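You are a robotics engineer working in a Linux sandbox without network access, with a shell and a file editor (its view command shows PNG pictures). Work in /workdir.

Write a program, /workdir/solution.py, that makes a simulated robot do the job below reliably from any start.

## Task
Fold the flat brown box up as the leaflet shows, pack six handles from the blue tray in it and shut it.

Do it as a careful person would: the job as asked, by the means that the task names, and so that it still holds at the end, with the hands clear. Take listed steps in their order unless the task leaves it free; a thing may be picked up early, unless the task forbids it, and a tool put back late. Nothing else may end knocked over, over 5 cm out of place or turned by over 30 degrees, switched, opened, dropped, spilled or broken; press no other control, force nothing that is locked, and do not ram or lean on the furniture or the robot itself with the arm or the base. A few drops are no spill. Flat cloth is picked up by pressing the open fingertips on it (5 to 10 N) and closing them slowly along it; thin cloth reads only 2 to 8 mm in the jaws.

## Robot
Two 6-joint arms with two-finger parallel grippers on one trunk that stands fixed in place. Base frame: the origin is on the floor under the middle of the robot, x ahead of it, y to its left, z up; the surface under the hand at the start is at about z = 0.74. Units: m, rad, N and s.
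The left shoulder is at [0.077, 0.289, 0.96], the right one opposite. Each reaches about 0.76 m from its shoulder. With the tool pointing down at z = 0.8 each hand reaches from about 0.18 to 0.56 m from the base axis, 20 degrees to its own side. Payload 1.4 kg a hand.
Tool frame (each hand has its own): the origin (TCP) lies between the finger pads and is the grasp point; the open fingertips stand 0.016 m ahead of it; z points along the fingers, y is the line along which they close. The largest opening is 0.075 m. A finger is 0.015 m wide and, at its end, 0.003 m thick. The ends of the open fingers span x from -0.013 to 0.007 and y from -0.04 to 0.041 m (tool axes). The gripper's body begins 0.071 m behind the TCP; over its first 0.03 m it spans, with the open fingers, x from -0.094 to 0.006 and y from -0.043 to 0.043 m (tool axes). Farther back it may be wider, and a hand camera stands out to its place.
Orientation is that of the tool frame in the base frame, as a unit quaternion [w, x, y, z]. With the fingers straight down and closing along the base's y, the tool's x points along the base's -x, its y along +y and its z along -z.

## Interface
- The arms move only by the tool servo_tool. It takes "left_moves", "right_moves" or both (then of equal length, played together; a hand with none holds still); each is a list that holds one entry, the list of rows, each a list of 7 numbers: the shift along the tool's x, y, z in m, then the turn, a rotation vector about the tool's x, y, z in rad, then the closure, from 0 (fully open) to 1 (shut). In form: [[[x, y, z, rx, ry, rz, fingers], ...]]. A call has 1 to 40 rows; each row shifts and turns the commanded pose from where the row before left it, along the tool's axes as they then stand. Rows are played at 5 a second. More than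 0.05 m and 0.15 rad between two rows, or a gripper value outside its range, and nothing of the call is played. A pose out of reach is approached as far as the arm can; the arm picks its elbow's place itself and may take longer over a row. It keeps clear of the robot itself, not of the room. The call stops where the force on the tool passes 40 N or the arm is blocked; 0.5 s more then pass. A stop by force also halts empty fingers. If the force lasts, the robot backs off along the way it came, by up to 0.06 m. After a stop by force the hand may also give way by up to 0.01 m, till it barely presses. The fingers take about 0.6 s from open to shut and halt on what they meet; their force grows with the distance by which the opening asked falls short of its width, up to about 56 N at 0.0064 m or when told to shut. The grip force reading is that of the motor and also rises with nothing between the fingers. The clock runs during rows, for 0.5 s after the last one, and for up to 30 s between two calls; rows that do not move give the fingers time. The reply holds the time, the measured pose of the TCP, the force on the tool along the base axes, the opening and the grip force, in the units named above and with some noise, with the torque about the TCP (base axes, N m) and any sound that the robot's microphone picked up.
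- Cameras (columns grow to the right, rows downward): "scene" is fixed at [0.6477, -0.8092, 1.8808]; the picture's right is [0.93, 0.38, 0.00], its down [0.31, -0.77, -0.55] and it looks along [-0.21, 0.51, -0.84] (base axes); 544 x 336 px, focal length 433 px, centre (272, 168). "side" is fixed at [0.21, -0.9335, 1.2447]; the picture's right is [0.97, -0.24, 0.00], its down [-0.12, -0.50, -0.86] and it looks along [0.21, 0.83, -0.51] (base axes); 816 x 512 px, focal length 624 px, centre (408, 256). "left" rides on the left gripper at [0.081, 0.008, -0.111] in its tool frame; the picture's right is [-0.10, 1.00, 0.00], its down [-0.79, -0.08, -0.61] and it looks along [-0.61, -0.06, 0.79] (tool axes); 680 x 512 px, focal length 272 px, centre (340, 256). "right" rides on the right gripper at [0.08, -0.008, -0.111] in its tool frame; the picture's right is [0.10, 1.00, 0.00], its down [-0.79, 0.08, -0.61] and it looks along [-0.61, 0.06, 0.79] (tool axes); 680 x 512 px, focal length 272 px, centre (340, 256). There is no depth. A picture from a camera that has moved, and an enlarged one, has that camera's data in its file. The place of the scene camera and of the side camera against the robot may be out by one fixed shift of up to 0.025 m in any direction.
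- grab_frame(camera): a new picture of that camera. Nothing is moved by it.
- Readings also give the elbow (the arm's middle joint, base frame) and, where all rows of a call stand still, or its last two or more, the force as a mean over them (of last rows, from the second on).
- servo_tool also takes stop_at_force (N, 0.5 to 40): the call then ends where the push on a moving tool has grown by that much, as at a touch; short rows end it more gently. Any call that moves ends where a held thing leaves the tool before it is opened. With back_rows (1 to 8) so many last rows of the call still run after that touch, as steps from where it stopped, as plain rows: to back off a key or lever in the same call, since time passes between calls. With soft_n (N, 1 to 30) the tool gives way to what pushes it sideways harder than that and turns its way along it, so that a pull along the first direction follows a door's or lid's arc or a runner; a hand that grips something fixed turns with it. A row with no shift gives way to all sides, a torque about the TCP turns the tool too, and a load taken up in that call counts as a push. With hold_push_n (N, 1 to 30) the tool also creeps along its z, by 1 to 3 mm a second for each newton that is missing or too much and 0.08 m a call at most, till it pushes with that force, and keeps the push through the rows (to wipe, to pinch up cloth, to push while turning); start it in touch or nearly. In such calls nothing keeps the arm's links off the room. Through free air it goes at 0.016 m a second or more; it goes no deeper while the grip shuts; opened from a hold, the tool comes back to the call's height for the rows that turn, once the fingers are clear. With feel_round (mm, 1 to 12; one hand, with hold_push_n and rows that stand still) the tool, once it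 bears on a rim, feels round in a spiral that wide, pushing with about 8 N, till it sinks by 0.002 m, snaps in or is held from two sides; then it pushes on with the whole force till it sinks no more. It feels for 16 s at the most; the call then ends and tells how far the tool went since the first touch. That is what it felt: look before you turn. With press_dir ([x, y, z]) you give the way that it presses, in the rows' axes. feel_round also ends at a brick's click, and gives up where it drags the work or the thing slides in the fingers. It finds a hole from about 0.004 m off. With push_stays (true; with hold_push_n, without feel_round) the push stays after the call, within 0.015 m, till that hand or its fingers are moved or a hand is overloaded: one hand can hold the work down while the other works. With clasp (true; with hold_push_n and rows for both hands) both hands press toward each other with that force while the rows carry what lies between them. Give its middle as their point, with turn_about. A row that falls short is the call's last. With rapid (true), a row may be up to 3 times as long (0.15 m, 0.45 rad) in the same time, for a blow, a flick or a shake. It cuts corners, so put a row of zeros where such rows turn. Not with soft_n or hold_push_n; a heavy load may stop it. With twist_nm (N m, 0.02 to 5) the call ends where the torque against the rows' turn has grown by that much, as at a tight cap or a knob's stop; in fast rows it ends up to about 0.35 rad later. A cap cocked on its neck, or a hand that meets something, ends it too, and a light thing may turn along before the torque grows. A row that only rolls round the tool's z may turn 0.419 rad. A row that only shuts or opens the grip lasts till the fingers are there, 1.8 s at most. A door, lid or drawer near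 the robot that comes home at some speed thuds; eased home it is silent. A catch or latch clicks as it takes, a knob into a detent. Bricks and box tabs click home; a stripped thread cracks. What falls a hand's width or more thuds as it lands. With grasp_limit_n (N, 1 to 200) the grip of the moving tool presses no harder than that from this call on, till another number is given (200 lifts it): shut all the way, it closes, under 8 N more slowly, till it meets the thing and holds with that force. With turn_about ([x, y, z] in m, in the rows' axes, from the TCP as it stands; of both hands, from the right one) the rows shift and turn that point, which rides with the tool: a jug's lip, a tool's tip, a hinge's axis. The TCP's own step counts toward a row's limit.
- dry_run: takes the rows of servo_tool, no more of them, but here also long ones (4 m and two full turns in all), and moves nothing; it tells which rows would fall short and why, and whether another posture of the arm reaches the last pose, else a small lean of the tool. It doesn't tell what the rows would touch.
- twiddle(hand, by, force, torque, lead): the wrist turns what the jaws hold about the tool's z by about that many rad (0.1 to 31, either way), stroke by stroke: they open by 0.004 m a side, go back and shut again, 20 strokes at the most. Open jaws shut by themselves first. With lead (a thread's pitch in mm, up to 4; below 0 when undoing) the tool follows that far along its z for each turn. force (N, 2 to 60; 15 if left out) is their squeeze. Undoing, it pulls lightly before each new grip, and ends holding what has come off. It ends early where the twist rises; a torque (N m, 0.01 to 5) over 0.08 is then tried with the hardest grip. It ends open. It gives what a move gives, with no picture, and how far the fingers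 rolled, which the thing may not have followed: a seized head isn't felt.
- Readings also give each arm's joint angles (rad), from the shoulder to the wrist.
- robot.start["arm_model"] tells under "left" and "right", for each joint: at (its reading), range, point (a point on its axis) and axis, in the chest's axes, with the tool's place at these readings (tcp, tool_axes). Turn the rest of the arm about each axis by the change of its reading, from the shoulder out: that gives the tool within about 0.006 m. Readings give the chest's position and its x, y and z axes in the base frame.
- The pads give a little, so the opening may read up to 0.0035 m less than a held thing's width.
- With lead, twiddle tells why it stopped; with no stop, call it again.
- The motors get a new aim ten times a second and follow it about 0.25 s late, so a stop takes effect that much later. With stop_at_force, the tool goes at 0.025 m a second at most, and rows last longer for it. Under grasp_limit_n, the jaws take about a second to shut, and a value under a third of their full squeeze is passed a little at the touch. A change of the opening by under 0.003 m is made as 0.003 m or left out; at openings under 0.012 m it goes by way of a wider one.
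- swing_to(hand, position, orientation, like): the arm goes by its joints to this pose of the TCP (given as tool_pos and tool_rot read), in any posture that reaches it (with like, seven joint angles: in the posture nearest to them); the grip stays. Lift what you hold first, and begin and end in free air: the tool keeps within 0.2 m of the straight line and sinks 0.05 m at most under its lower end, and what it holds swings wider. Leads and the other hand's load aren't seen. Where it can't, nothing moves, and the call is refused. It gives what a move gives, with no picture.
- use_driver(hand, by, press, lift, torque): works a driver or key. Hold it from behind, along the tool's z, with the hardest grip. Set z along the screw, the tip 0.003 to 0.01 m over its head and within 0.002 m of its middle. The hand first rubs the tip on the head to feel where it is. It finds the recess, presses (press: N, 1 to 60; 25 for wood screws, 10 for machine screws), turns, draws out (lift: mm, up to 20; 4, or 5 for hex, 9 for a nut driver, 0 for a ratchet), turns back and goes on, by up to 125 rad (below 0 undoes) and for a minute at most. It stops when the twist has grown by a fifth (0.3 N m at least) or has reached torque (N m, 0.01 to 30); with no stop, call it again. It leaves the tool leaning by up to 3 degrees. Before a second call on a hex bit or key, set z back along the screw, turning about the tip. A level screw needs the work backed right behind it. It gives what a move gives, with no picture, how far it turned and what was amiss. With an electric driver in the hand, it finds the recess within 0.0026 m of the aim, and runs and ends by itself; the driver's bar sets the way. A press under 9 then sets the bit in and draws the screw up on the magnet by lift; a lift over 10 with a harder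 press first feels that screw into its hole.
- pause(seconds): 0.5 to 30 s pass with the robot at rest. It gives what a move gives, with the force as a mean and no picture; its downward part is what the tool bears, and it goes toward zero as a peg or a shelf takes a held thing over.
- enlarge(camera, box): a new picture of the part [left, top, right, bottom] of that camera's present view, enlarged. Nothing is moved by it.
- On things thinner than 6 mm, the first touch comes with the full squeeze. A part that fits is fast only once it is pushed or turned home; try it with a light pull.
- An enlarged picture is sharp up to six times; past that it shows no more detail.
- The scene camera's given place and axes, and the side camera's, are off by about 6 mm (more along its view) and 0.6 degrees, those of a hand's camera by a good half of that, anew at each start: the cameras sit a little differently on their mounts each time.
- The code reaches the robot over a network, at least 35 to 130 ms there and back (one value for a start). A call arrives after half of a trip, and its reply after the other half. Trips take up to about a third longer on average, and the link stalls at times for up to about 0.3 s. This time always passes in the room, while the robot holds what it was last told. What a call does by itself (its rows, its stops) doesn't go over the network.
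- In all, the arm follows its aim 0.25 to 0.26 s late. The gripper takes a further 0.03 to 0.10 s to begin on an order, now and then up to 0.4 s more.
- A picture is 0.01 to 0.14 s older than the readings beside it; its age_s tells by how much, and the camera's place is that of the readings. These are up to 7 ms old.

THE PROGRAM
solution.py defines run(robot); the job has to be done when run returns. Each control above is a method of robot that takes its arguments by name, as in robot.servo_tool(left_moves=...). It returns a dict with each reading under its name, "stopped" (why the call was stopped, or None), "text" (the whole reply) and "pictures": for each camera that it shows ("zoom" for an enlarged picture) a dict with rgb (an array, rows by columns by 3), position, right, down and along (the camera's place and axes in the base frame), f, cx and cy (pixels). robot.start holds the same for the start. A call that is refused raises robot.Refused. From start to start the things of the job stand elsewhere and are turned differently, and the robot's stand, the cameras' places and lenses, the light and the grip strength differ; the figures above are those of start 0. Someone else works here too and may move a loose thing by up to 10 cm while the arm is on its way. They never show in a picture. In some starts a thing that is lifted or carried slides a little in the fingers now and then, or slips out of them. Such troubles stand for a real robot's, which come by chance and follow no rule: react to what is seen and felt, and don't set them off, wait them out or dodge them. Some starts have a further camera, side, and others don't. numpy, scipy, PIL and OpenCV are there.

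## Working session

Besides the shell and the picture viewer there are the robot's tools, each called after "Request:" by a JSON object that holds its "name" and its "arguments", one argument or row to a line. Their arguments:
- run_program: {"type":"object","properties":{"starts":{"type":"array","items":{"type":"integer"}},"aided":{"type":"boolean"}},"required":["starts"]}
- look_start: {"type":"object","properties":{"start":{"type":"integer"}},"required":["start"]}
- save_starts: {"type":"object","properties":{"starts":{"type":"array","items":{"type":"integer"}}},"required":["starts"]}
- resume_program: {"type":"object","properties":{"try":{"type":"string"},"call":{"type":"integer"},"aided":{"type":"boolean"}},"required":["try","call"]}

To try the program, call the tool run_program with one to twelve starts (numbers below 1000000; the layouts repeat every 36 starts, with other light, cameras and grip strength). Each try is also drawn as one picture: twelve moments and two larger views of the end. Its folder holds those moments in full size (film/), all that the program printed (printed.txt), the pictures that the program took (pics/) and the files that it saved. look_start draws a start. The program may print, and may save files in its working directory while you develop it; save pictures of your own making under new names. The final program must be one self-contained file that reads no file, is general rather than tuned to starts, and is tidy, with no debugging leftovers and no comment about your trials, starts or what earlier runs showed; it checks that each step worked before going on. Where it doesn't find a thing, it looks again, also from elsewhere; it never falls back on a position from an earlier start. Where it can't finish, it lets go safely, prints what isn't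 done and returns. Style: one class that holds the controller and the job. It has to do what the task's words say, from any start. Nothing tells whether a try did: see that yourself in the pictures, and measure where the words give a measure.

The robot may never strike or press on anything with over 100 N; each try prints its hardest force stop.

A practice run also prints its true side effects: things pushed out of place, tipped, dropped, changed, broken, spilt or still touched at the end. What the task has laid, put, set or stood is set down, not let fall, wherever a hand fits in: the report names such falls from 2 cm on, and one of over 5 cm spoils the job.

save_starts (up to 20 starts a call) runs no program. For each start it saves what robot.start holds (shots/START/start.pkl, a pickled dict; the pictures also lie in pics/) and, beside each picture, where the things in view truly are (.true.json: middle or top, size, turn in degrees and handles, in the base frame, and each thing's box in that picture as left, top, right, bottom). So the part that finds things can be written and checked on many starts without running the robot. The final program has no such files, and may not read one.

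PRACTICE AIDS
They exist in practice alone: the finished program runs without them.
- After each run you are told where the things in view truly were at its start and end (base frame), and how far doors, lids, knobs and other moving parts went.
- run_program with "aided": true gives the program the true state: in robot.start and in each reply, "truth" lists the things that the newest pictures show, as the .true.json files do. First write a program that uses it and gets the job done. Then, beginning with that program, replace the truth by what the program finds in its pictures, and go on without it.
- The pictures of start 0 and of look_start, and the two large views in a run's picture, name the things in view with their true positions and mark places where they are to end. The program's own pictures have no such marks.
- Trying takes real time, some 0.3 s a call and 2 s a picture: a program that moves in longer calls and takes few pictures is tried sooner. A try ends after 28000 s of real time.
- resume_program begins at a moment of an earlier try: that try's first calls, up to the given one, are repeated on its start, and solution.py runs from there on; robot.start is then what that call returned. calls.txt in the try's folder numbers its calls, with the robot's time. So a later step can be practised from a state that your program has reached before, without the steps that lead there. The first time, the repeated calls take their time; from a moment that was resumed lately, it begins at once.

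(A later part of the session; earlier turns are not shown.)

```bash
cd /workdir; sed -n 255,495p src/d_job.py
```

```text
            rest = max(rest, 0.64 * (end - 13))
            self.go('right', *turn(end, max(rest, start), -8), self.aim('right', at(max(rest, start))), rest=1)
        self.grip('right', 25)
        self.go('right', *[self.toward('right', self.tip('right') @ pose(mm(0, 0, -back))) for back in (6, 25, 45)], rest=1)
        self.angles[name] = rest
        self.unpin()
        self.look('right', [name])
        self.angles[name] = min(self.angles[name], rest if pinched else np.inf)
        self.note('off', 'right', name)

    def ear_reaches(self, name):
        return [self.twist_reach(name, (0, 15), (157, 150), **{PANELS[name]['parent']: 88}),
                self.pin_reach(((0, 160), (-55, 160), (-35, 163), (55, 160), (0, 135), (-55, 135)), (0, 0, -12))]

    def fold_ear(self, name):
        self.arrange(WALL_STATION, [(-88, 73), (-88, -73)] if 'near' in name else [(-58, 163)])
        self.twist(name, *self.ear_reaches(name), **{PANELS[name]['parent']: 88})

    def base_pin(self):
        return self.pin_reach(list(itertools.product((0, -25, 25), (15, -5, 35))), (0, 0, -13), leans=((0, 12), (0, 23), (-15, 20), (-28, 14)))

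    def wing_reaches(self, name):
        return self.twist_reach(name, (0, 10, 20), (157, 151, *range(140, int(self.angles[name]) + 70, -10))), self.base_pin()

    def fold_wing(self, name):
        """A wing turns farther than the wrist, so it may take two goes."""
        self.arrange(LID_STATION)
        self.twist(name, *self.wing_reaches(name))

    def fold_flap(self):
        self.arrange(LID_STATION)
        held = dict(back=self.angles['back'] - 8, lid=self.angles['lid'] - 7)
        self.twist('flap', self.twist_reach('flap', (0, 10), (100,), **held), self.rim_reach(), **held)

    # ------------------------------------------------------------ the front wall

    def front_reaches(self, keys, curls, **more):
        walls = [name for name in ('near side', 'far side') if move(self.B, PANELS[name]['point'])[0] > self.table_edge]
        return [self.reach('left', 'front', (10,), (0, -12, 12, -20), keys, **more),
                self.hold_reach('right', walls, (0, 22, -22), (0, -10, 10, -20, 20), force=(0, 0, -19),
                                sweep=[dict(front=92, rim=curl, inner=curl) for curl in curls])]

    def raise_reaches(self):
        return self.front_reaches(((115, 8, -42), (87, 7, -42), (0, 73, -36)), (9,), checked=1, force=(0, -4, 0))

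    def push_front(self, stance, front, rim, inner, short, roll, force):
        """One step with the shut fingers behind the inner wall."""
        total = rad(front + rim + inner)
        place = self.fingers_at('front', stance, *behind((48.2, 6.8, 45), (front, rim, inner), short, roll), roll)
        self.follow('left', *place, force * A([0, -np.sin(total), np.cos(total)]))

    def raise_front(self):
        """The right hand tips the box, so that the left one gets under the front wall and can stand it up."""
        self.arrange(WALL_STATION, swept=[(u, 200) for u in (-30, -10, 10)], reaches=self.raise_reaches()[:1], slack=0.09)
        pushing, holding = self.raise_reaches()
        stance, wall = self.choose_both(pushing, holding)
        at = lambda x, z, roll=-42: self.fingers_at('front', stance, x, z, roll)[0]
        self.hold(holding, wall)
        self.approach('left', raised(at(115, 8), 40), 0)
        self.look('left')
        self.settle('left', at(115, 8))
        self.go('right', self.aim('right', turn_about(mm(0, -330, 0), [rad(4), 0, 0]) @ self.grasp['right']), rest=1)
        self.go('left', *[self.aim('left', at(x, 7)) for x in (100, 87)])
        self.press_on('right', self.grasp['right'], [0, 0, -19])
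        for front in (18, 28, 42, 58, 74, 88):
            self.push_front(stance, front, 9, 7, np.interp(front, [18, 60], [15, 25]), np.interp(front, [20, 90], [-42, -36]), 1.5)
        self.note('st', 'left')
        self.go('left', *[self.aim('left', at(x, z)) for x, z in ((20, 72), (55, 62), (85, 75), (90, 110))], rest=1)
        self.let_go('right')
        self.angles['front'] = 42
        self.look('left', ['front'])
        self.note('off', 'left')

    def roll_reaches(self):
        """Rolling the inner wall over, holding the box meanwhile, and squeezing the wall shut."""
        return [*self.front_reaches(((60, 70, -40), (-15, 73, -36, 40), (-31, 40, -22, 38)), (9, 20, 32, 45), card=self.card(FRONT), force=(0, -6, -6)),
                self.reach('left', 'front', (10,), (0, -12, 12, -20), ((-28, 16, 0, 30), (-8, 9, 0, 10), (-8, 60, -10, 10)), card=self.card(FRONT))]

    def roll_front(self):
        """Stands the front wall up, rolls the inner wall over the ears and squeezes its tabs into their slots."""
        self.arrange(LID_STATION, swept=[(u, 100) for u in (-30, -10, 10)], reaches=self.roll_reaches()[::2])
        rolling, holding, squeezing = self.roll_reaches()
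        worth = {choice.option: choice.worth for choice in self.rate(squeezing, np.inf)}
        stance, wall = self.choose_both(rolling, holding, lambda stance, wall: -min(worth[stance], 0))
        jaws = lambda x, z, roll, outer: self.fingers_at('front', stance, x, z, roll, (outer - x) / np.cos(rad(roll)))
        self.hold(holding, wall)
        front, rim, inner = (self.angles[name] for name in ('front', 'rim', 'inner'))
        curled = rim + inner > 70
        x, z = behind((48.2, 6.8, 45), (front, rim, inner), 25, -40)
        tip, _, width = jaws(-12, 62, -20, 52) if curled else jaws(x + 14, z - 2, -40, x + 14)
        self.approach('left', pose(mm(0, 0 if curled else 20, 40)) @ tip, width)
        self.look('left')
        self.press_on('right', self.grasp['right'], [0, 0, -19])
        self.settle('left', tip)
        if curled:
            for key, inward in (((-20, 58, -22, 36), 1.5), ((-27, 55, -26, 20), 2.5), ((-31, 52, -29, 9), 3.5)):
                self.follow('left', *jaws(*key), A([0, -inward, -1]), grasp_limit_n=50)
        else:
            for angle in (*np.arange(front + 6, 84, 15), 90):
                self.push_front(stance, angle, max(rim, 9), max(inner, 7), 25, np.interp(angle, [20, 90], [-42, -36]), 1.5)
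            for _ in range(2):
                self.push_front(stance, 90, max(rim, 25), max(inner, 10), 23, -36, 5.5)
        for x, z, roll, outer, inward, down in ROLL_OVER[4 * curled:]:
            self.follow('left', *jaws(x, z, roll, outer), A([0, -inward, -down]), 7, grasp_limit_n=50)
        self.note('st', 'left')
        self.extra['left'][:2] = 0
        self.follow('left', *jaws(*ROLL_OVER[-1][:4]), A([0, -1.5, -8.5]), 4)
        self.let_go('right')
        self.park('right')
        self.note('save')
        self.lock_front(stance)

    def lock_front(self, stance):
        """Squeezes the doubled front wall till its tabs stand over their slots; a slackening grip then draws them down into them."""
        jaws = lambda x, z, roll, outer: self.fingers_at('front', stance, x, z, roll, (outer - x) / np.cos(rad(roll)))
        for x, z, roll, outer, down in SQUEEZE:
            self.follow('left', *jaws(x, z, roll, outer), A([0, -1, -down]), 4, grasp_limit_n=50)
        self.note('st', 'left')
        for width, height, down in ((20, 9, 14), (14, 17, 17), (14, 17, 20)):
            upright = jaws(-3.4, height, 0, -3.4)[0]
            self.go('left', self.aim('left', self.centred(upright), [0, 0, -1]), width=width, rest=2)
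            self.grip('left', 0, rest=3, grasp_limit_n=200)
            self.go('left', self.aim('left', self.centred(upright), [0, 0, -down]), rest=2)
            self.note('st', 'left', self.clicks)
            for limit in (18, 12, 8):
                self.grip('left', 0, rest=4, grasp_limit_n=limit)
                self.note('st', 'left', limit, self.clicks)
                if self.clicks:
                    break
            if self.clicks:
                break
        self.go('left', self.aim('left', self.tip('left')), width=68, rest=1)
        self.lift_off('left', 70)
        self.doubt(4, 2)
        self.angles.update(front=90, rim=80, inner=100)
        self.look('left', ['front', 'rim', 'inner'])
        self.note('off', 'left')
        if not self.clicks and self.angles['front'] > 80:
            pinning = self.rim_reach(force=19)
            self.pin(pinning, self.choose(pinning))
            self.note('rim', 'left', self.clicks)
            self.unpin()

    def centred(self, tip):
        """Takes the front wall to have gone along with the left hand, which was meant to be at this pose."""
        self.state[-3:-1] += self.B[:2, 1] * (self.tip('left')[1, 3] - tip[1, 3])
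        return tip

    # ------------------------------------------------------------ the lid

    def push_lid(self, stance, back, lid, short, roll, force, slant=0):
        """One step with the shut fingers behind the lid, short of the flap's end; a slanted push also draws it outward."""
        place, way = self.fingers_at('back', stance, *behind((48.2, 181.7), (back, lid), short, roll), roll), rad(back + lid - slant)
        self.follow('right', *place, force * A([0, np.sin(way), np.cos(way)]))

    def lid_reaches(self):
        return [self.reach('right', 'back', (0,), (0, -12, 12, -22), ((258, 8, -42), (222, 5, -42), (190, 65, -52), (75, 110, -62), (-60, 140, -55)), checked=1, force=(0, 2, 0)),
                self.hold_reach('left', ('front',), (0,), (0, -12, 12, -24, 24), force=(0, -2, -18))]

    def raise_lid(self):
        """The left hand tips the box, so that the right one gets under the lid and can fold it up with the back wall."""
        pushing, holding = self.lid_reaches()
        self.arrange(LID_STATION, swept=[(0, -343), (0, 95)], reaches=(pushing, holding))
        stance, wall = self.choose_both(pushing, holding)
        at = lambda x, z, roll=-42: self.fingers_at('back', stance, x, z, roll)
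        self.approach('right', raised(at(258, 8)[0], 50), 0)
        self.look('right')
        self.hold(holding, wall)
        self.settle('right', at(258, 8)[0])
        self.go('left', self.aim('left', raised(turn_about(mm(0, 78, 0), [-rad(7), 0, 0]) @ self.grasp['left'], 1)), rest=1)
        self.go('right', *[self.aim('right', at(x, 7)[0]) for x in (243, 228, 212)])
        self.press_on('left', self.grasp['left'], [0, -2, -18])
        self.note('st', 'right')
        for step in SLIDE_UNDER:
            self.push_lid(stance, *step)
        self.note('st', 'right')
        for back in (27, 39, 51, 63, 74, 84, 86):
            self.push_lid(stance, back, 50, 154, back / 5 - 66, 3, 22)
        self.wait(3)
        self.go('right', *[self.aim('right', at(x, z, -52)[0]) for x, z in ((5, 66), (30, 58), (60, 48), (110, 60), (170, 90), (215, 120))], rest=1)
        self.let_go('left')
        self.angles.update(back=42, lid=20)
        self.inspect(LID)
        self.note('off', 'left')

    def open_lid(self):
        """Pushes a lid that leans over the box back again, while the left hand holds the box by its rim."""
        back, lid = self.angles['back'], self.angles['lid']
        keys = [(*behind((48.2, 142.3, 12), (back * share, lid * share, self.angles['flap']), 0, -100), 0) for share in (1, 0.85, 0.7, 0.55, 0.4, 0.25)]
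        keys = [(keys[0][0] - 25, keys[0][1] + 45, 0), (keys[0][0] - 25, keys[0][1], 0)] + keys
        pinning = self.rim_reach()
        stance, side = self.choose_both(self.reach('right', 'back', (0,), (0, -12, 12, -24, 24, -36, 36), keys, checked=1), pinning)
        self.park('right')
        self.pin(pinning, side)
        self.approach('right', self.fingers_at('back', stance, *keys[0])[0], 0)
        self.settle('right', self.fingers_at('back', stance, *keys[1])[0])
        for key in keys[2:]:
            self.follow('right', *self.fingers_at('back', stance, *key), A([0, -1, -0.5]), 2)
        self.wait(3)
        self.go('right', *[self.aim('right', self.fingers_at('back', stance, x - 10, z, roll)[0]) for x, z, roll in keys[:3:-1]])
        self.lift_off('right', 50)
        self.unpin()
        self.angles.update(back=back * 0.6, lid=lid * 0.6)
        self.inspect(LID)
        self.note('off', 'left')

    def astride(self, stance, lid):
        """One fingertip backs the upright back wall, and the other one holds the lid at an angle."""
        x, z = behind((48.2, np.interp(lid, (30, 66), (62, 56))), (90, lid), 0, -100)
        return self.fingers_at('back', stance, x + 1, z + 1, -deg(np.arctan2(z - 38.5, 0.4 - x)), np.hypot(z - 38.5, 0.4 - x))

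    def lower_lid(self, stance, lid, ahead, down):
        """One step with the lid, which is pressed down while the back wall is pushed ahead."""
        tip, at, width = self.astride(stance, lid)
        self.follow('right', tip, at, width, A([0, ahead, -down]), 2.5, A([*at[:2], 0.04]))

    def yielded(self, stance, lid):
        """How far the fingertip behind the back wall is ahead of its place."""
        tip, at, _ = self.astride(stance, lid)
        return move(self.tip('right') @ inv(tip), 2 * tip[:3, 3] - at)[1] - (2 * tip[:3, 3] - at)[1]

    def lid_angle(self):
        return self.angles['back'] + self.angles['lid']

    def on_flap(self, stance, lid, flap, length, off=0, shift=0):
        """The shut fingertips on the flap's outside, this far from its crease."""
        x, z = behind((48.2, 142.3, length), (90, lid, flap), 0, -100) + off * A([np.sin(rad(90 + lid + flap)), -np.cos(rad(90 + lid + flap))])
        return self.fingers_at('front', stance, -153 - x + 1.5 + shift * 1000, max(z, 55), -55)

    def on_rim(self, side, x, z, roll=-48):
        return self.fingers_at('front', side, x, z, roll)[0]

    def under_lid(self):
        """The fingertips' way down behind the leaning lid, to its lower end."""
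        angles = self.angles['back'], self.angles['lid']
        return [(behind((48.2, 142.3), angles, 0, -100)[0] + 28, 115, -60),
                *[(*behind((48.2, length), angles, 0, -100) + [20, 0], -60) for length in (70, 35)], (60, 34, -60)]

    def shut_reaches(self):
        keys = (*self.under_lid(), (47, 34, -60), (1, 38, -42), (-37, 98, -58, 72), (-69, 54, -13, 72))
        return [self.reach('right', 'back', (0,), (0, -12, 12), keys, checked=1, force=(0, 6, -4), loaded=slice(4, None)),
```

```bash
cd /workdir; cat src/c_ctl.py
```

```text
# ---------------------------------------------------------------- the controller and the job

ERRORS = {'left': slice(0, 9), 'right': slice(9, 18)}
PARK = {'left': pose([0.27, 0.27, 0.96], axes(-UP, [-1, 0, 0])), 'right': pose([0.27, -0.33, 0.96], axes(-UP, [-1, 0, 0]))}
LOCAL_SPREAD = np.r_[[0.0008] * 3, [rad(0.35)] * 3]
TRAVEL_HEIGHT, THINGS_TOP = TABLE + 0.11, TABLE + 0.032
MAP_STEP = 0.005
MAP = np.stack(np.meshgrid(np.arange(0.15, 0.8, MAP_STEP), np.arange(-0.7, 0.4, MAP_STEP), TABLE, indexing='ij'), -1)[:, :, 0]
# Where the box is best within the arms' reach (x, y, turn): for the work on its walls, and for that on its lid.
WALL_STATION, LID_STATION = A([0.39, -0.185, rad(4)]), A([0.41, -0.11, rad(-26)])
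FULL_WIDTH = 75
# How far across itself an edge is sought in each round of a fit (pixels), and from where the whole box is seen.
CLOSE, ROUGH = (14, 8, 5, 3, 3), (44, 30, 20, 12, 8, 5, 3, 3)
VANTAGES = (('right', (-125, -40, 225), 0, 25), ('left', (-60, 170, 205), -60, 25))
CALIBRATION = {'right': (((0, 0, 130), -UP, [-1, 0, 0]), ((0, -30, 100), [0.3, 0, -1], [0, -1, 0]), ((0, -30, 100), [0, 0.3, -1], [-0.3, 1, 0])),
               'left': (((0, 110, 110), [0, -0.4, -1], [-1, 0, 0]), ((0, 130, 100), [0, -0.5, -1], [-0.3, 1, 0]))}
EARS = ['far front ear', 'far back ear', 'near back ear', 'near front ear']
LID = ['back', 'lid', 'flap']
FRONT = ['front', 'rim', 'inner', 'far front ear', 'near front ear']
# Where a tab may be pinched (on the flat blank, mm), a way along its crease, and how far the fingers may lean from that way.
PINCHES = {'flap': ([(0, -284)], (1, 0), (90, 78, 102, 66, 114))}
for _side, _k in (('far', 1), ('near', -1)):
    PINCHES[_side + ' wing'] = ([(_k * 107, -231), (_k * 107, -200)], (0, 1), (0, 15, 30, 45, 60, 75))
    for _end, _j in (('front', 1), ('back', -1)):
        PINCHES['%s %s ear' % (_side, _end)] = ([(_k * 108.5, _j * 111)], (-_k, 0), (0, 12, -12, 24, 36))
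# Rolling the inner wall over: the inner fingertip's x and z, the roll, the outer one's x, and the push inward and down.
ROLL_OVER = ((-15, 73, -36, 18, 5, 3), (-22, 69, -36, 18, 4.5, 4), (-26, 63, -35, 16, 4, 5.5), (-29, 56, -33, 12, 3.5, 6.5),
             (-31, 48, -29, 8, 3, 8), (-31, 40, -22, 5, 3, 8.5))
SQUEEZE = ((-31, 32, -15, 4, 8.5), (-30, 25, -8, 3, 8), (-28, 18, -2, 2, 7), (-24, 12, 0, 2, 5))
# Sliding down under the lid to its crease: the back wall's and the lid's angle, the way gone, the roll and the push.
SLIDE_UNDER = ((7, 7, 20, -42, 1), (10, 14, 32, -46, 1), (12, 24, 48, -52, 1), (14, 35, 62, -58, 1), (16, 45, 74, -62, 1),
               (16, 52, 86, -62, 1), (15, 55, 104, -62, 1), (14, 56, 123, -62, 1.6), (13, 56, 140, -62, 2), (14, 52, 154, -62, 2.5))
# Standing the back wall up: the fingertips' x, z and roll, and their push inward and up.
STAND_UP = ((47, 34, -60, 3, 1.5), (40, 38, -58, 4, 1.5), (31, 40, -54, 4.5, 1), (21, 40, -50, 5, 0.5), (11, 39, -46, 5, 0),
            (1, 38, -42, 5, 0), (1, 38, -42, 5, 0))
# Lowering the lid: its angle, and the push ahead and down.
LOWERING = ((30, 2, 1.2), (41, 1.3, 1.8), (51, 0.8, 2.2), (59, 0.6, 2.6), (66, 0.5, 2.8), (66, 0.3, 3))
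SLOTS = [(u, v) for u in (37, -37) for v in (-40, 36, -2)]

# The ways in which a hand may do a step: for each option its tip poses and its cost. The hand has to clear these points
# of card in its first poses (in all, if checked is None), and pushes with about this force in the loaded ones.
Reach = collections.namedtuple('Reach', 'hand options poses cost card checked force loaded margin',
                               defaults=(np.zeros((0, 3)), None, (0, 0, 0), slice(0), 0.008))
Choice = collections.namedtuple('Choice', 'worth option balls room free share')


class Unfinished(Exception):
    """A step that could not be done."""


class Lost(Exception):
    """The box is not where or how it was thought to be, or a hand met something."""


class BoxPacker:
    """Moves the arms, keeps track of the box and does the job step by step."""

    def __init__(self, robot):
        self.robot, self.reading = robot, robot.start
        self.command = {hand: self.measured(hand) for hand in HANDS}
        self.width = {hand: FULL_WIDTH for hand in HANDS}
        self.trim = {hand: np.zeros(6) for hand in HANDS}
        self.local = {hand: np.zeros(6) for hand in HANDS}
        self.angles = {name: 0.0 for name in HINGES}
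        self.extra = {hand: np.zeros(3) for hand in HANDS}
        self.mount, self.wood, self.grasp = {}, {}, {}
        self.clicks, self.adrift, self.calibrated = 0, set(), set()
        self.empty, self.askew, self.loose = SLOTS, [], []
        self.holder, self.chosen, self.shunned = 'left', [], collections.Counter()
        self.free = self.table_edge = None
        self.start_estimate(A([0.43, -0.18, 0]), [0.05, 0.07, 0.25])

    # ------------------------------------------------------------ what is known

    def start_estimate(self, place, spread):
        """Sets up the estimate: each arm's errors, which nearly cancel at the work, and the box's place."""
        self.state, self.cover = np.r_[np.zeros(18), place], np.diag(np.r_[np.zeros(18), spread] ** 2)
        work = pose([place[0], place[1], TABLE + 0.02], axes(-UP, [-1, 0, 0]))
        for hand, part in ERRORS.items():
            site = work if hand == 'right' else pose([0, 0.15, 0]) @ work
            self.state[part][:6] = JOINT_OFFSET
            spread = np.diag(np.r_[JOINT_SPREAD, [0.004 if hand == 'right' else 0.012] * 3])
            spread[6:, :6] = -posture(hand, site)['J'][:3] * JOINT_SPREAD
            self.state[part][6:] = -posture(hand, site)['J'][:3] @ JOINT_OFFSET
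            self.cover[part, part] = spread @ spread.T

    @property
    def B(self):
        return place_pose(self.state[-3:])

    def doubt(self, shift, turn):
        """The box may have moved by about so many millimetres and degrees."""
        self.cover[-3:, -3:] += np.diag([shift / 1000, shift / 1000, rad(turn)]) ** 2

    def read(self, reply):
        self.reading = reply
        self.clicks += reply['text'].count('click')

    def measured(self, hand):
        w, x, y, z = self.reading[hand + '_tool_rot']
        return pose(self.reading[hand + '_tool_pos'], Rotation.from_quat([x, y, z, w]).as_matrix())

    def gap(self, hand):
        return self.reading[hand + '_finger_gap'] * 1000

    def tool(self, hand):
        return nudged(true_tool(hand, self.measured(hand), self.state[ERRORS[hand]]), self.local[hand])

    def tip(self, hand):
        """The pose of the point between the fingertips, in the box frame."""
        return inv(self.B) @ self.tool(hand) @ TIP

    # ------------------------------------------------------------ moving

    def aim(self, hand, tip, force=(0, 0, 0), at=None):
        """The command that puts the fingertips at tip and lets them push there, or at another point (box frame)."""
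        B, errors = self.B, self.state[ERRORS[hand]]
        T = pose(-errors[6:]) @ nudged(B @ tip @ inv(TIP), -self.local[hand]) @ inv(FINGER_SET)
        arm, force = posture(hand, T), B[:3, :3] @ force
        lever = move(B, tip[:3, 3] if at is None else at) - (B @ tip @ inv(TIP))[:3, 3]
        q = arm['q'] - errors[:6] - sag(T, arm['J']) + self.trim[hand] + give(arm, force, lever)[0]
        return eased(hand, forward(hand, q), LEAST_SLACK / 2, 0.01)

    def toward(self, hand, tip):
        """The command for a pose in free air, leant as far as the arm needs."""
        return eased(hand, self.aim(hand, inv(self.B) @ eased(hand, self.B @ tip @ inv(TIP)) @ TIP))

    def play(self, hand, path, **options):
        """Plays (command, width in millimetres) pairs, with rows put in between as needed."""
        steps, last = [], self.command[hand]
        for target, width in path:
            step = difference(target, last)
            count = int(max(norm(step[:3]) / 0.04, norm(step[3:]) / 0.14)) + 1
            steps += [(nudged(last, step * k / count), width) for k in range(1, count + 1)]
            last, self.width[hand] = target, width
        while steps:
            poses = [self.command[hand]] + [T for T, _ in steps[:40]]
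            rows = [[*map(float, difference(inv(a) @ b, np.eye(4))), float(np.clip(1 - width / FULL_WIDTH, 0, 1))]
                    for a, b, (_, width) in zip(poses, poses[1:], steps)]
            self.read(self.robot.servo_tool(**{hand + '_moves': [rows]}, **options))
            stopped, short = self.reading['stopped'], re.search(r'\(row (\d+):.*short by ([\d.]+) m and ([\d.]+) rad', self.reading['text'])
            if stopped:
                self.command[hand] = self.measured(hand)
                if 'force' in stopped or 'blocked' in stopped:
                    raise Lost(stopped)
                return
            if not short:
                self.command[hand], steps = poses[-1], steps[40:]
                continue
            row, shift, turn = int(short[1]), float(short[2]), float(short[3])
            back = difference(poses[row - 1], poses[row])
            self.command[hand] = nudged(poses[row], back * min(1, max(shift / (norm(back[:3]) + 1e-6), turn / (norm(back[3:]) + 0.05))))
            self.adrift.add(hand)
            if shift > 0.008 or turn > 0.06:
                raise Lost('out of reach')
            return self.play(hand, steps[row:], **options)

    def go(self, hand, *commands, width=None, rest=0, **options):
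        width = self.width[hand] if width is None else width
        self.play(hand, [(T, width) for T in commands + commands[-1:] * rest], **options)

    def grip(self, hand, width, **options):
        self.go(hand, self.command[hand], width=width, **options)

    def wait(self, seconds):
        self.read(self.robot.pause(seconds=seconds))

    def glide(self, hand, target):
        """Commands that slow down on the way to the target."""
        return [nudged(self.command[hand], difference(target, self.command[hand]) * share) for share in (0.45, 0.72, 0.88, 0.96, 1)]

    def travel(self, hand, target, width=None, height=TRAVEL_HEIGHT):
        """Goes through free air to a command: up, across by the joints, and down."""
        lag = difference(self.measured(hand), self.command[hand])
        if norm(lag[3:]) > rad(1.5) or norm(lag[:3]) > 0.02:
            self.command[hand] = self.measured(hand)
        other, ways = HANDS[hand == 'left'], []
        card = self.card_balls(self.card())
        others = A([arm_balls(other, T) for T in (self.measured(other), self.command[other])])
        for rise in (0, 0.04, 0.08, 0.13):
            lifted = lambda T: eased(hand, raised(T, max(0.0, height + rise - T[2, 3]) * 1000))
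            q0, q1 = posture(hand, lifted(self.command[hand]))['q'], posture(hand, lifted(target))['q']
            count = int(max(abs(q1 - q0).max() / 0.11, norm(target[:3, 3] - self.command[hand][:3, 3]) / 0.04)) + 1
            across = [lifted(forward(hand, q0 + (q1 - q0) * k / count)) for k in range(count + 1)]
            balls = A([arm_balls(hand, T) for T in across])
            ways.append((min(0.012, clearance(balls, card), arm_clearance(balls, others), body_clearance(balls)) - rise / 100, across))
            if ways[-1][0] > 0.01:
                break
        free, across = max(ways, key=lambda way: way[0])
        if free < 0.004:
            self.note('tight', None, hand, round(free * 1000))
        self.go(hand, *across, target, width=width, rest=1)
        if hand in self.adrift:
            self.reset_command(hand, target)

    def reset_command(self, hand, target):
        """After a row has fallen short, the command is not known exactly; a swing in free air sets it anew."""
        try:
            orientation = np.roll(Rotation.from_matrix(target[:3, :3]).as_quat(), 1)
            self.read(self.robot.swing_to(hand=hand, position=target[:3, 3].tolist(), orientation=orientation.tolist()))
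            self.adrift.discard(hand)
        except self.robot.Refused:
            pass

    def approach(self, hand, tip, width, height=TRAVEL_HEIGHT):
        self.trim[hand], self.extra[hand] = np.zeros(6), np.zeros(3)
        self.travel(hand, self.toward(hand, tip), width, height)

    def settle(self, hand, tip):
        """Goes to a pose in free air and takes out what the joints' friction leaves of the way."""
        self.go(hand, *self.glide(hand, self.aim(hand, tip)))
        for _ in range(2):
            miss = difference(tip, self.tip(hand))
            if norm(miss[:2]) < 0.0012 and abs(miss[2]) < 0.003 and norm(miss[3:]) < rad(0.6):
                break
            wanted = posture(hand, self.aim(hand, tip))['q'] - self.trim[hand]
            self.trim[hand] += np.clip(0.7 * (wanted - posture(hand, self.measured(hand))['q']), -0.05, 0.05)
            self.go(hand, self.aim(hand, tip), rest=1)

    def follow(self, hand, tip, at, width, force, limit=4, through=None, **options):
        """One step against springy card: pushes at a point, and learns how much more force the next step needs."""
        self.play(hand, [(self.aim(hand, tip, force + self.extra[hand], at if through is None else through), width)] * 2, **options)
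        T = self.B @ tip @ inv(TIP)
        J = posture(hand, T)['J']
        J = self.B[:3, :3].T @ (J[:3] + cross(J[3:].T, move(self.B, at) - T[:3, 3]).T)
        miss = at - move(self.tip(hand) @ inv(tip), at)
        self.note('follow', hand, np.round(force + self.extra[hand], 1), np.round(miss * 1000))
        extra = 0.8 * self.extra[hand] + 0.6 * np.linalg.solve(J / STIFFNESS @ J.T, miss)
        self.extra[hand] = extra * min(1, limit / norm(extra))
        return miss

    def lift_off(self, hand, height):
        """Takes a pressing hand straight up from where it really is."""
        tip = self.tip(hand)
        self.go(hand, self.aim(hand, raised(tip, 6)), self.toward(hand, raised(tip, height)), rest=1)

    def park(self, hand):
        if norm(difference(self.command[hand], PARK[hand])) > 0.01:
            self.travel(hand, PARK[hand], FULL_WIDTH)

    # ------------------------------------------------------------ planning

    def card(self, without=(), **angles):
        """Points on the card as it is folded now, or with some hinges at other angles (box frame)."""
        panels = panel_poses(np.eye(4), dict(self.angles, **angles))
        return np.vstack([move(panels[name], PANEL_POINTS[name]) for name in NAMES if name not in without or name == 'base'])

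    def card_balls(self, card):
        """Balls at those points of card that stand above the table."""
        return np.c_[move(self.B, card), np.full(len(card), CARD / 2)][card[:, 2] > 0.012]

    def room_on_table(self, balls):
        """How far an arm stays, but for its fingers, from the table and the things that stand on it."""
        balls = balls[..., 7:, :].reshape(-1, 4)
        beside = map_coordinates(self.free, (balls[:, :2] - MAP[0, 0, :2]).T / MAP_STEP, order=1, mode='nearest')
        things = np.hypot(np.maximum(beside, 0), np.maximum(balls[:, 2] - THINGS_TOP, 0))
        return float((np.minimum(things, balls[:, 2] - TABLE) - balls[:, 3]).min())

    def room(self, hand, tips):
        """The least room to its joints' limits that an arm has along a row of tip poses (base frame)."""
        errors = self.state[ERRORS[hand]]
        return joint_angles(hand, pose(-errors[6:]) @ tips @ inv(TIP), errors[:6])[1].min(-1)

    def rate(self, reach, within):
        """The options that are worth nearly as much as the best, by the room they leave to joint limits and card."""
        hand, card, rated, choices = reach.hand, self.card_balls(reach.card), [], []
        force = self.B[:3, :3] @ reach.force
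        for option in reach.options:
            tips = A(reach.poses(option))
            room = self.room(hand, self.B @ tips)
            rated.append((min(room, 0.25) + min(room - 0.08, 0) * 5 - reach.cost(option)
                          - 0.12 * self.shunned[hand, option], option, tips, room))
        for worth, option, tips, room in sorted(rated, key=lambda entry: -entry[0]):
            if choices and worth < max(choice.worth for choice in choices) - within:
                break
            tools = self.B @ tips @ inv(TIP)
            commands = [self.aim(hand, tip) for tip in tips] + [self.aim(hand, tip, reach.force) for tip in tips[reach.loaded]]
            real, balls = (A([arm_balls(hand, T) for T in poses]) for poses in (tools, commands))
            free = min(clearance(real[:reach.checked], card) - reach.margin,
                       min(body_clearance(balls[:len(tips)]), self.room_on_table(real)) - 0.008)
            share = min([1] + [give(posture(hand, T), force, [0, 0, -0.016])[1] for T in tools[reach.loaded]])
            choices.append(Choice(worth + min(free, 0) * 25 + min(free + 0.005, 0) * 50 + share - 1, option, balls, room, free, share))
        return sorted(choices, key=lambda choice: -choice.worth)

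    def choose(self, reach):
        best = self.rate(reach, 0)[0]
        self.note('choose', reach.hand, best.option, 'room %.2f free %.0f' % (best.room, best.free * 1000))
        self.chosen = [(reach.hand, best.option)]
        return best.option

    def choose_both(self, first, second, cost=lambda one, two: 0):
        """The best options for two hands that work together and have to keep clear of each other."""
        pairs = [(one.worth + two.worth - cost(one.option, two.option), one, two)
                 for one, two in itertools.product(self.rate(first, 0.4), self.rate(second, 0.4))]
        best = (-np.inf,)
        for worth, one, two in sorted(pairs, key=lambda pair: -pair[0]):
            if worth > best[0]:
                free = arm_clearance(one.balls, two.balls)
                best = max(best, (worth + min(free - 0.025, 0) * 10 + min(free - 0.01, 0) * 20, one, two, free), key=lambda pair: pair[0])
        self.best = best
        for reach, choice in zip((first, second), best[1:]):
            self.note('choose', reach.hand, choice.option, 'room %.2f free %.0f apart %.0f share %.2f' % (choice.room, choice.free * 1000, best[3] * 1000, choice.share))
        self.chosen = [(first.hand, best[1].option), (second.hand, best[2].option)]
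        return best[1].option, best[2].option

    def arrange(self, station, bearing=(), swept=(), reaches=(), slack=0.025):
        """Brings the box as near to a station as the table and the things on it allow, unless it is about there.

        The points in bearing will be pressed on, those in swept must be free for a finger (mm), and the arms need room for the reaches.
        """
        def spread(points, places):
            turned = (points[:, 0] + 1j * points[:, 1]) * np.exp(1j * places[:, 2:]) + places[:, :1] + 1j * places[:, 1:2]
            return np.stack([turned.real, turned.imag])

        def gaps(points, places):
            cells = (spread(points, places) - MAP[0, 0, :2, None, None]) / MAP_STEP
            return map_coordinates(self.free, cells, order=1).min(1, initial=1)

        def distance(places):
            boxes = A([place_pose(place) for place in places])[:, None, None]
            rooms = [self.room(reach.hand, boxes @ [reach.poses(option) for option in reach.options]).max(1) for reach in reaches]
            strain = sum(np.maximum(0.22 - room, 0) for room in rooms)
            return norm((places - station) * [1, 1, 0.3], axis=1) + abs(places[:, 2] - station[2]) * 0.1 + 0.6 * strain

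        def better_place():
            turns = rad(np.arange(-30, 21, 2)) if self.standing_sides() else here[:, 2]
            places = A(list(itertools.product(np.arange(0.34, 0.53, 0.01), np.arange(-0.32, -0.05, 0.01), turns)))
            places = places[(borne(places) > 0.004) & (gaps(np.vstack([outline, swept]), places) > 0.013)]
            for share in (0.15, 0.3, 0.5, 0.75):
                places = places[gaps(outline, here + (places - here) * share) > min(0.01, gaps(outline, here)[0] - 0.003)]
            fine = borne(here)[0] > 0 and gaps(swept, here)[0] > 0.008
            if len(places):
                distances = distance(places)
                if not fine or distances.min() + slack < distance(here)[0]:
                    return places[distances.argmin()]

        here, card = self.state[None, -3:].copy(), self.card()[::2]
        outline, swept = card[card[:, 2] < 0.04, :2], A(swept).reshape(-1, 2) / 1000
        borne = lambda places: spread(A([(-35, 70), (-25, -80), *bearing]) / 1000, places)[0].min(1) - self.table_edge
        if len(swept) or better_place() is not None:
            self.survey()
            place = better_place()
            if place is not None:
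                self.note('arrange', None, np.round(here[0] * [1000, 1000, 57.3]), np.round(place * [1000, 1000, 57.3]))
                self.carry(place)

    def note(self, *words):
        pass

    # ------------------------------------------------------------ looking

    def picture(self, hand):
        view, gap = colours(self.robot.grab_frame(camera=hand)['pictures'][hand]), self.gap(hand) / 1000
        if hand not in self.mount:
            self.mount[hand] = fit_mount(view, inv(self.measured(hand)) @ camera_pose(view), gap)
            self.wood[hand] = wood_colour(view)
        return dict(prepare(view, self.wood[hand], self.mount[hand], gap), hand=hand, tool=self.measured(hand))

    def cameras(self, views, state=None):
        """The cameras' poses for a state that begins with the tool's passing error in each view."""
        state = np.r_[np.zeros(6 * len(views)), self.state] if state is None else state
        return [nudged(true_tool(view['hand'], view['tool'], state[-21:][ERRORS[view['hand']]]), state[6 * k:6 * k + 6])
                @ self.mount[view['hand']] for k, view in enumerate(views)]

    def fit(self, views, place, angles, hinges, reaches):
        """Fits the box to pictures from a guess, and tells how well the outcome explains them."""
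        state = np.r_[np.zeros(6 * len(views)), self.state[:-3], place]
        cover, jump = np.diag(np.r_[np.tile(LOCAL_SPREAD, len(views)) ** 2, np.zeros(21)]), place - self.state[-3:]
        cover[-21:, -21:] = self.cover
        cover[-3:, -3:] += np.diag(jump ** 2 + norm(jump[:2]) ** 2 * A([0.3, 0.3, 10]))
        parents = [parent for name in hinges for parent in PANELS[name]['chain']]
        free = {name: 8 if name in hinges else 3 if name in parents else 0.5 + (angles[name] > 5) for name in HINGES}
        found = fit_box(views, lambda x: self.cameras(views, x), state, cover, angles, free, reaches)
        shots, box = list(zip(views, self.cameras(views, found['state']))), (place_pose(found['state'][-3:]), found['angles'])
        return dict(found, hinges=hinges, shots=shots, score=sum(area_score(*shot, *box) + edge_score(*shot, *box, None, 2) for shot in shots))

    def interpret(self, views, start, hinges, reaches):
        """The state of the box that explains the pictures best, near this place and with any angles of these hinges."""
        best, score = self.fit(views, start, self.angles, hinges, reaches), lambda found: found['score']
        for _ in range(3):
            shots, place = best['shots'], best['state'][-3:]
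            angles = scan_hinges(shots, place_pose(place), best['angles'], hinges)
            guesses = [(start, angles)] * (angles != best['angles'])
            if best['share'] < 0.85:
                near = [place + A(step) * [0.007, 0.007, rad(3)] for step in itertools.product((0, -1, 1, -2, 2), repeat=3)]
                near.sort(key=lambda tried: 300 * norm((tried - place) * [1, 1, 0.1])
                          - sum(area_score(*shot, place_pose(tried), angles) for shot in shots))
                guesses += [(tried, known) for tried in near[:3] for known in [self.angles] + [angles] * bool(hinges)]
            other = max([best] + [self.fit(views, *guess, hinges, reaches) for guess in guesses], key=score)
            if score(other) < score(best) + 2:
                break
            best = other
        return best

    def accept(self, views, found):
        """Takes over a fit, if enough of the box's edges are where it puts them."""
        self.note('seen', None, views, found['hinges'], found)
        if found['share'] < 0.5 or found['good'] < 25:
            raise Lost('the box is not seen as expected')
        self.local.update({view['hand']: found['state'][6 * k:6 * k + 6] for k, view in enumerate(views)})
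        self.state, self.cover, self.angles = found['state'][-21:], found['cover'][-21:, -21:], found['angles']

    def look(self, hand, hinges=(), reaches=CLOSE):
        """Corrects the box's place and its hinges' angles by a picture from where the hand is."""
        views, before = [self.picture(hand)], self.state[-3:].copy()
        self.accept(views, self.interpret(views, before, hinges, reaches))
        if norm((self.state[-3:] - before) * [1, 1, 0.15]) > 0.03 and reaches == CLOSE:
            raise Lost('the box has moved')

    def view_from(self, hand, point, heading, pitch):
        """A picture with the fingertips at a point (box frame, mm), leaning toward a heading."""
        self.park(HANDS[hand == 'left'])
        self.approach(hand, pose(mm(*point), rot(UP * rad(heading)) @ rot([0, -rad(pitch), 0]) @ axes(-UP, [-1, 0, 0])), FULL_WIDTH)
        return self.picture(hand)

    def search(self, views, hinges):
        """The best fit from where the box was last and from wherever else the pictures show much card."""
        last = self.state[-3:]
        fits = [self.interpret(views, last, hinges, ROUGH)]
        if fits[0]['share'] < 0.8 or fits[0]['good'] < 100:
            places = scan_places(list(zip(views, self.cameras(views))), self.card(), last[2])
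            fits += [self.interpret(views, place, hinges, ROUGH) for place in places]
        return max(fits, key=lambda found: found['score'] - norm((found['state'][-3:] - last) * [60, 60, 15]))

    def inspect(self, hinges):
        """Looks for the box from high above, and from elsewhere if it is not found; both hands look once their errors are known."""
        for shift in ((0, 0, 0), (20, -90, 0), (50, 80, 0)):
            views = [self.view_from(hand, np.add(point, shift), *lean) for hand, point, *lean in VANTAGES
                     if hand == 'right' or hand in self.calibrated]
            self.doubt(6, 3)
            try:
                return self.accept(views, self.search(views, hinges))
            except Lost:
                hinges = [name for name in HINGES if name in hinges or self.angles[name] > 5]
        raise Unfinished('the box is not found')

    def overlook(self, hand, x, y, pitch):
        """A picture from high above, and the camera's pose."""
        self.travel(hand, eased(hand, pose([x, y, TABLE + 0.22], rot([0, -rad(pitch), 0]) @ axes(-UP, [-1, 0, 0]))), FULL_WIDTH)
        view = self.picture(hand)
        return view, self.cameras([view])[0]

    def survey(self):
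        """Maps how far each spot of the table is from the things that stand on it, and finds the table's near edge."""
        seen = {key: np.zeros(MAP.shape[:2], bool) for key in ('brown', 'blue', 'wood')}
        base = move(self.B, mm(*itertools.product((-60, -30, 0, 30, 60), (-50, -25, 0, 25), (3,))))
        self.park('left')
        for hand, x, y, pitch in (('right', 0.42, -0.38, 22), ('right', 0.32, -0.22, 0), ('right', 0.42, -0.2, 22), ('left', 0.40, 0.08, 12)):
            view, C = self.overlook(hand, x, y, pitch)
            card = pixels(view, C, base)
            card = sample(view['warmth'], card)[sample(view['brown'], card, 0) > 0]
            view['wood'] = view['warmth'] > (0.85 * np.median(card) if len(card) > 5 else np.inf)
            for key in seen:
                seen[key] |= sample(view[key], pixels(view, C, MAP), 0) > 0
        self.park('left')
        xs, ys = MAP[:, 0, 0], MAP[0, :, 1]
        if self.table_edge is None:
            self.table_edge = min(xs[np.argmax(seen['wood'][:, (ys > -0.45) & (ys < 0.05)].mean(1) > 0.7)], self.state[-3] - 0.12)
        free = cv2.morphologyEx(seen['brown'].astype(np.uint8), cv2.MORPH_CLOSE, np.ones((3, 3))) | (MAP[..., 0] < self.table_edge + 0.03)
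        within = (abs(move(inv(self.B), MAP)[..., :2]) < mm(100, 90)).all(2)
        free = ((free | within) & ~seen['blue']).astype(np.uint8)
        self.free = (cv2.distanceTransform(free, cv2.DIST_L2, 5) - cv2.distanceTransform(1 - free, cv2.DIST_L2, 5)) * MAP_STEP
        self.note('survey', None, round(self.table_edge, 3))

    def calibrate(self, hand, *views):
        """Looks at the blank from several sides, which tells an arm's errors."""
        self.park(HANDS[hand == 'left'])
        for point, z, x in views:
            self.approach(hand, pose(mm(*point), axes(z, x)), FULL_WIDTH)
            self.look(hand, reaches=ROUGH)
        self.calibrated.add(hand)
```

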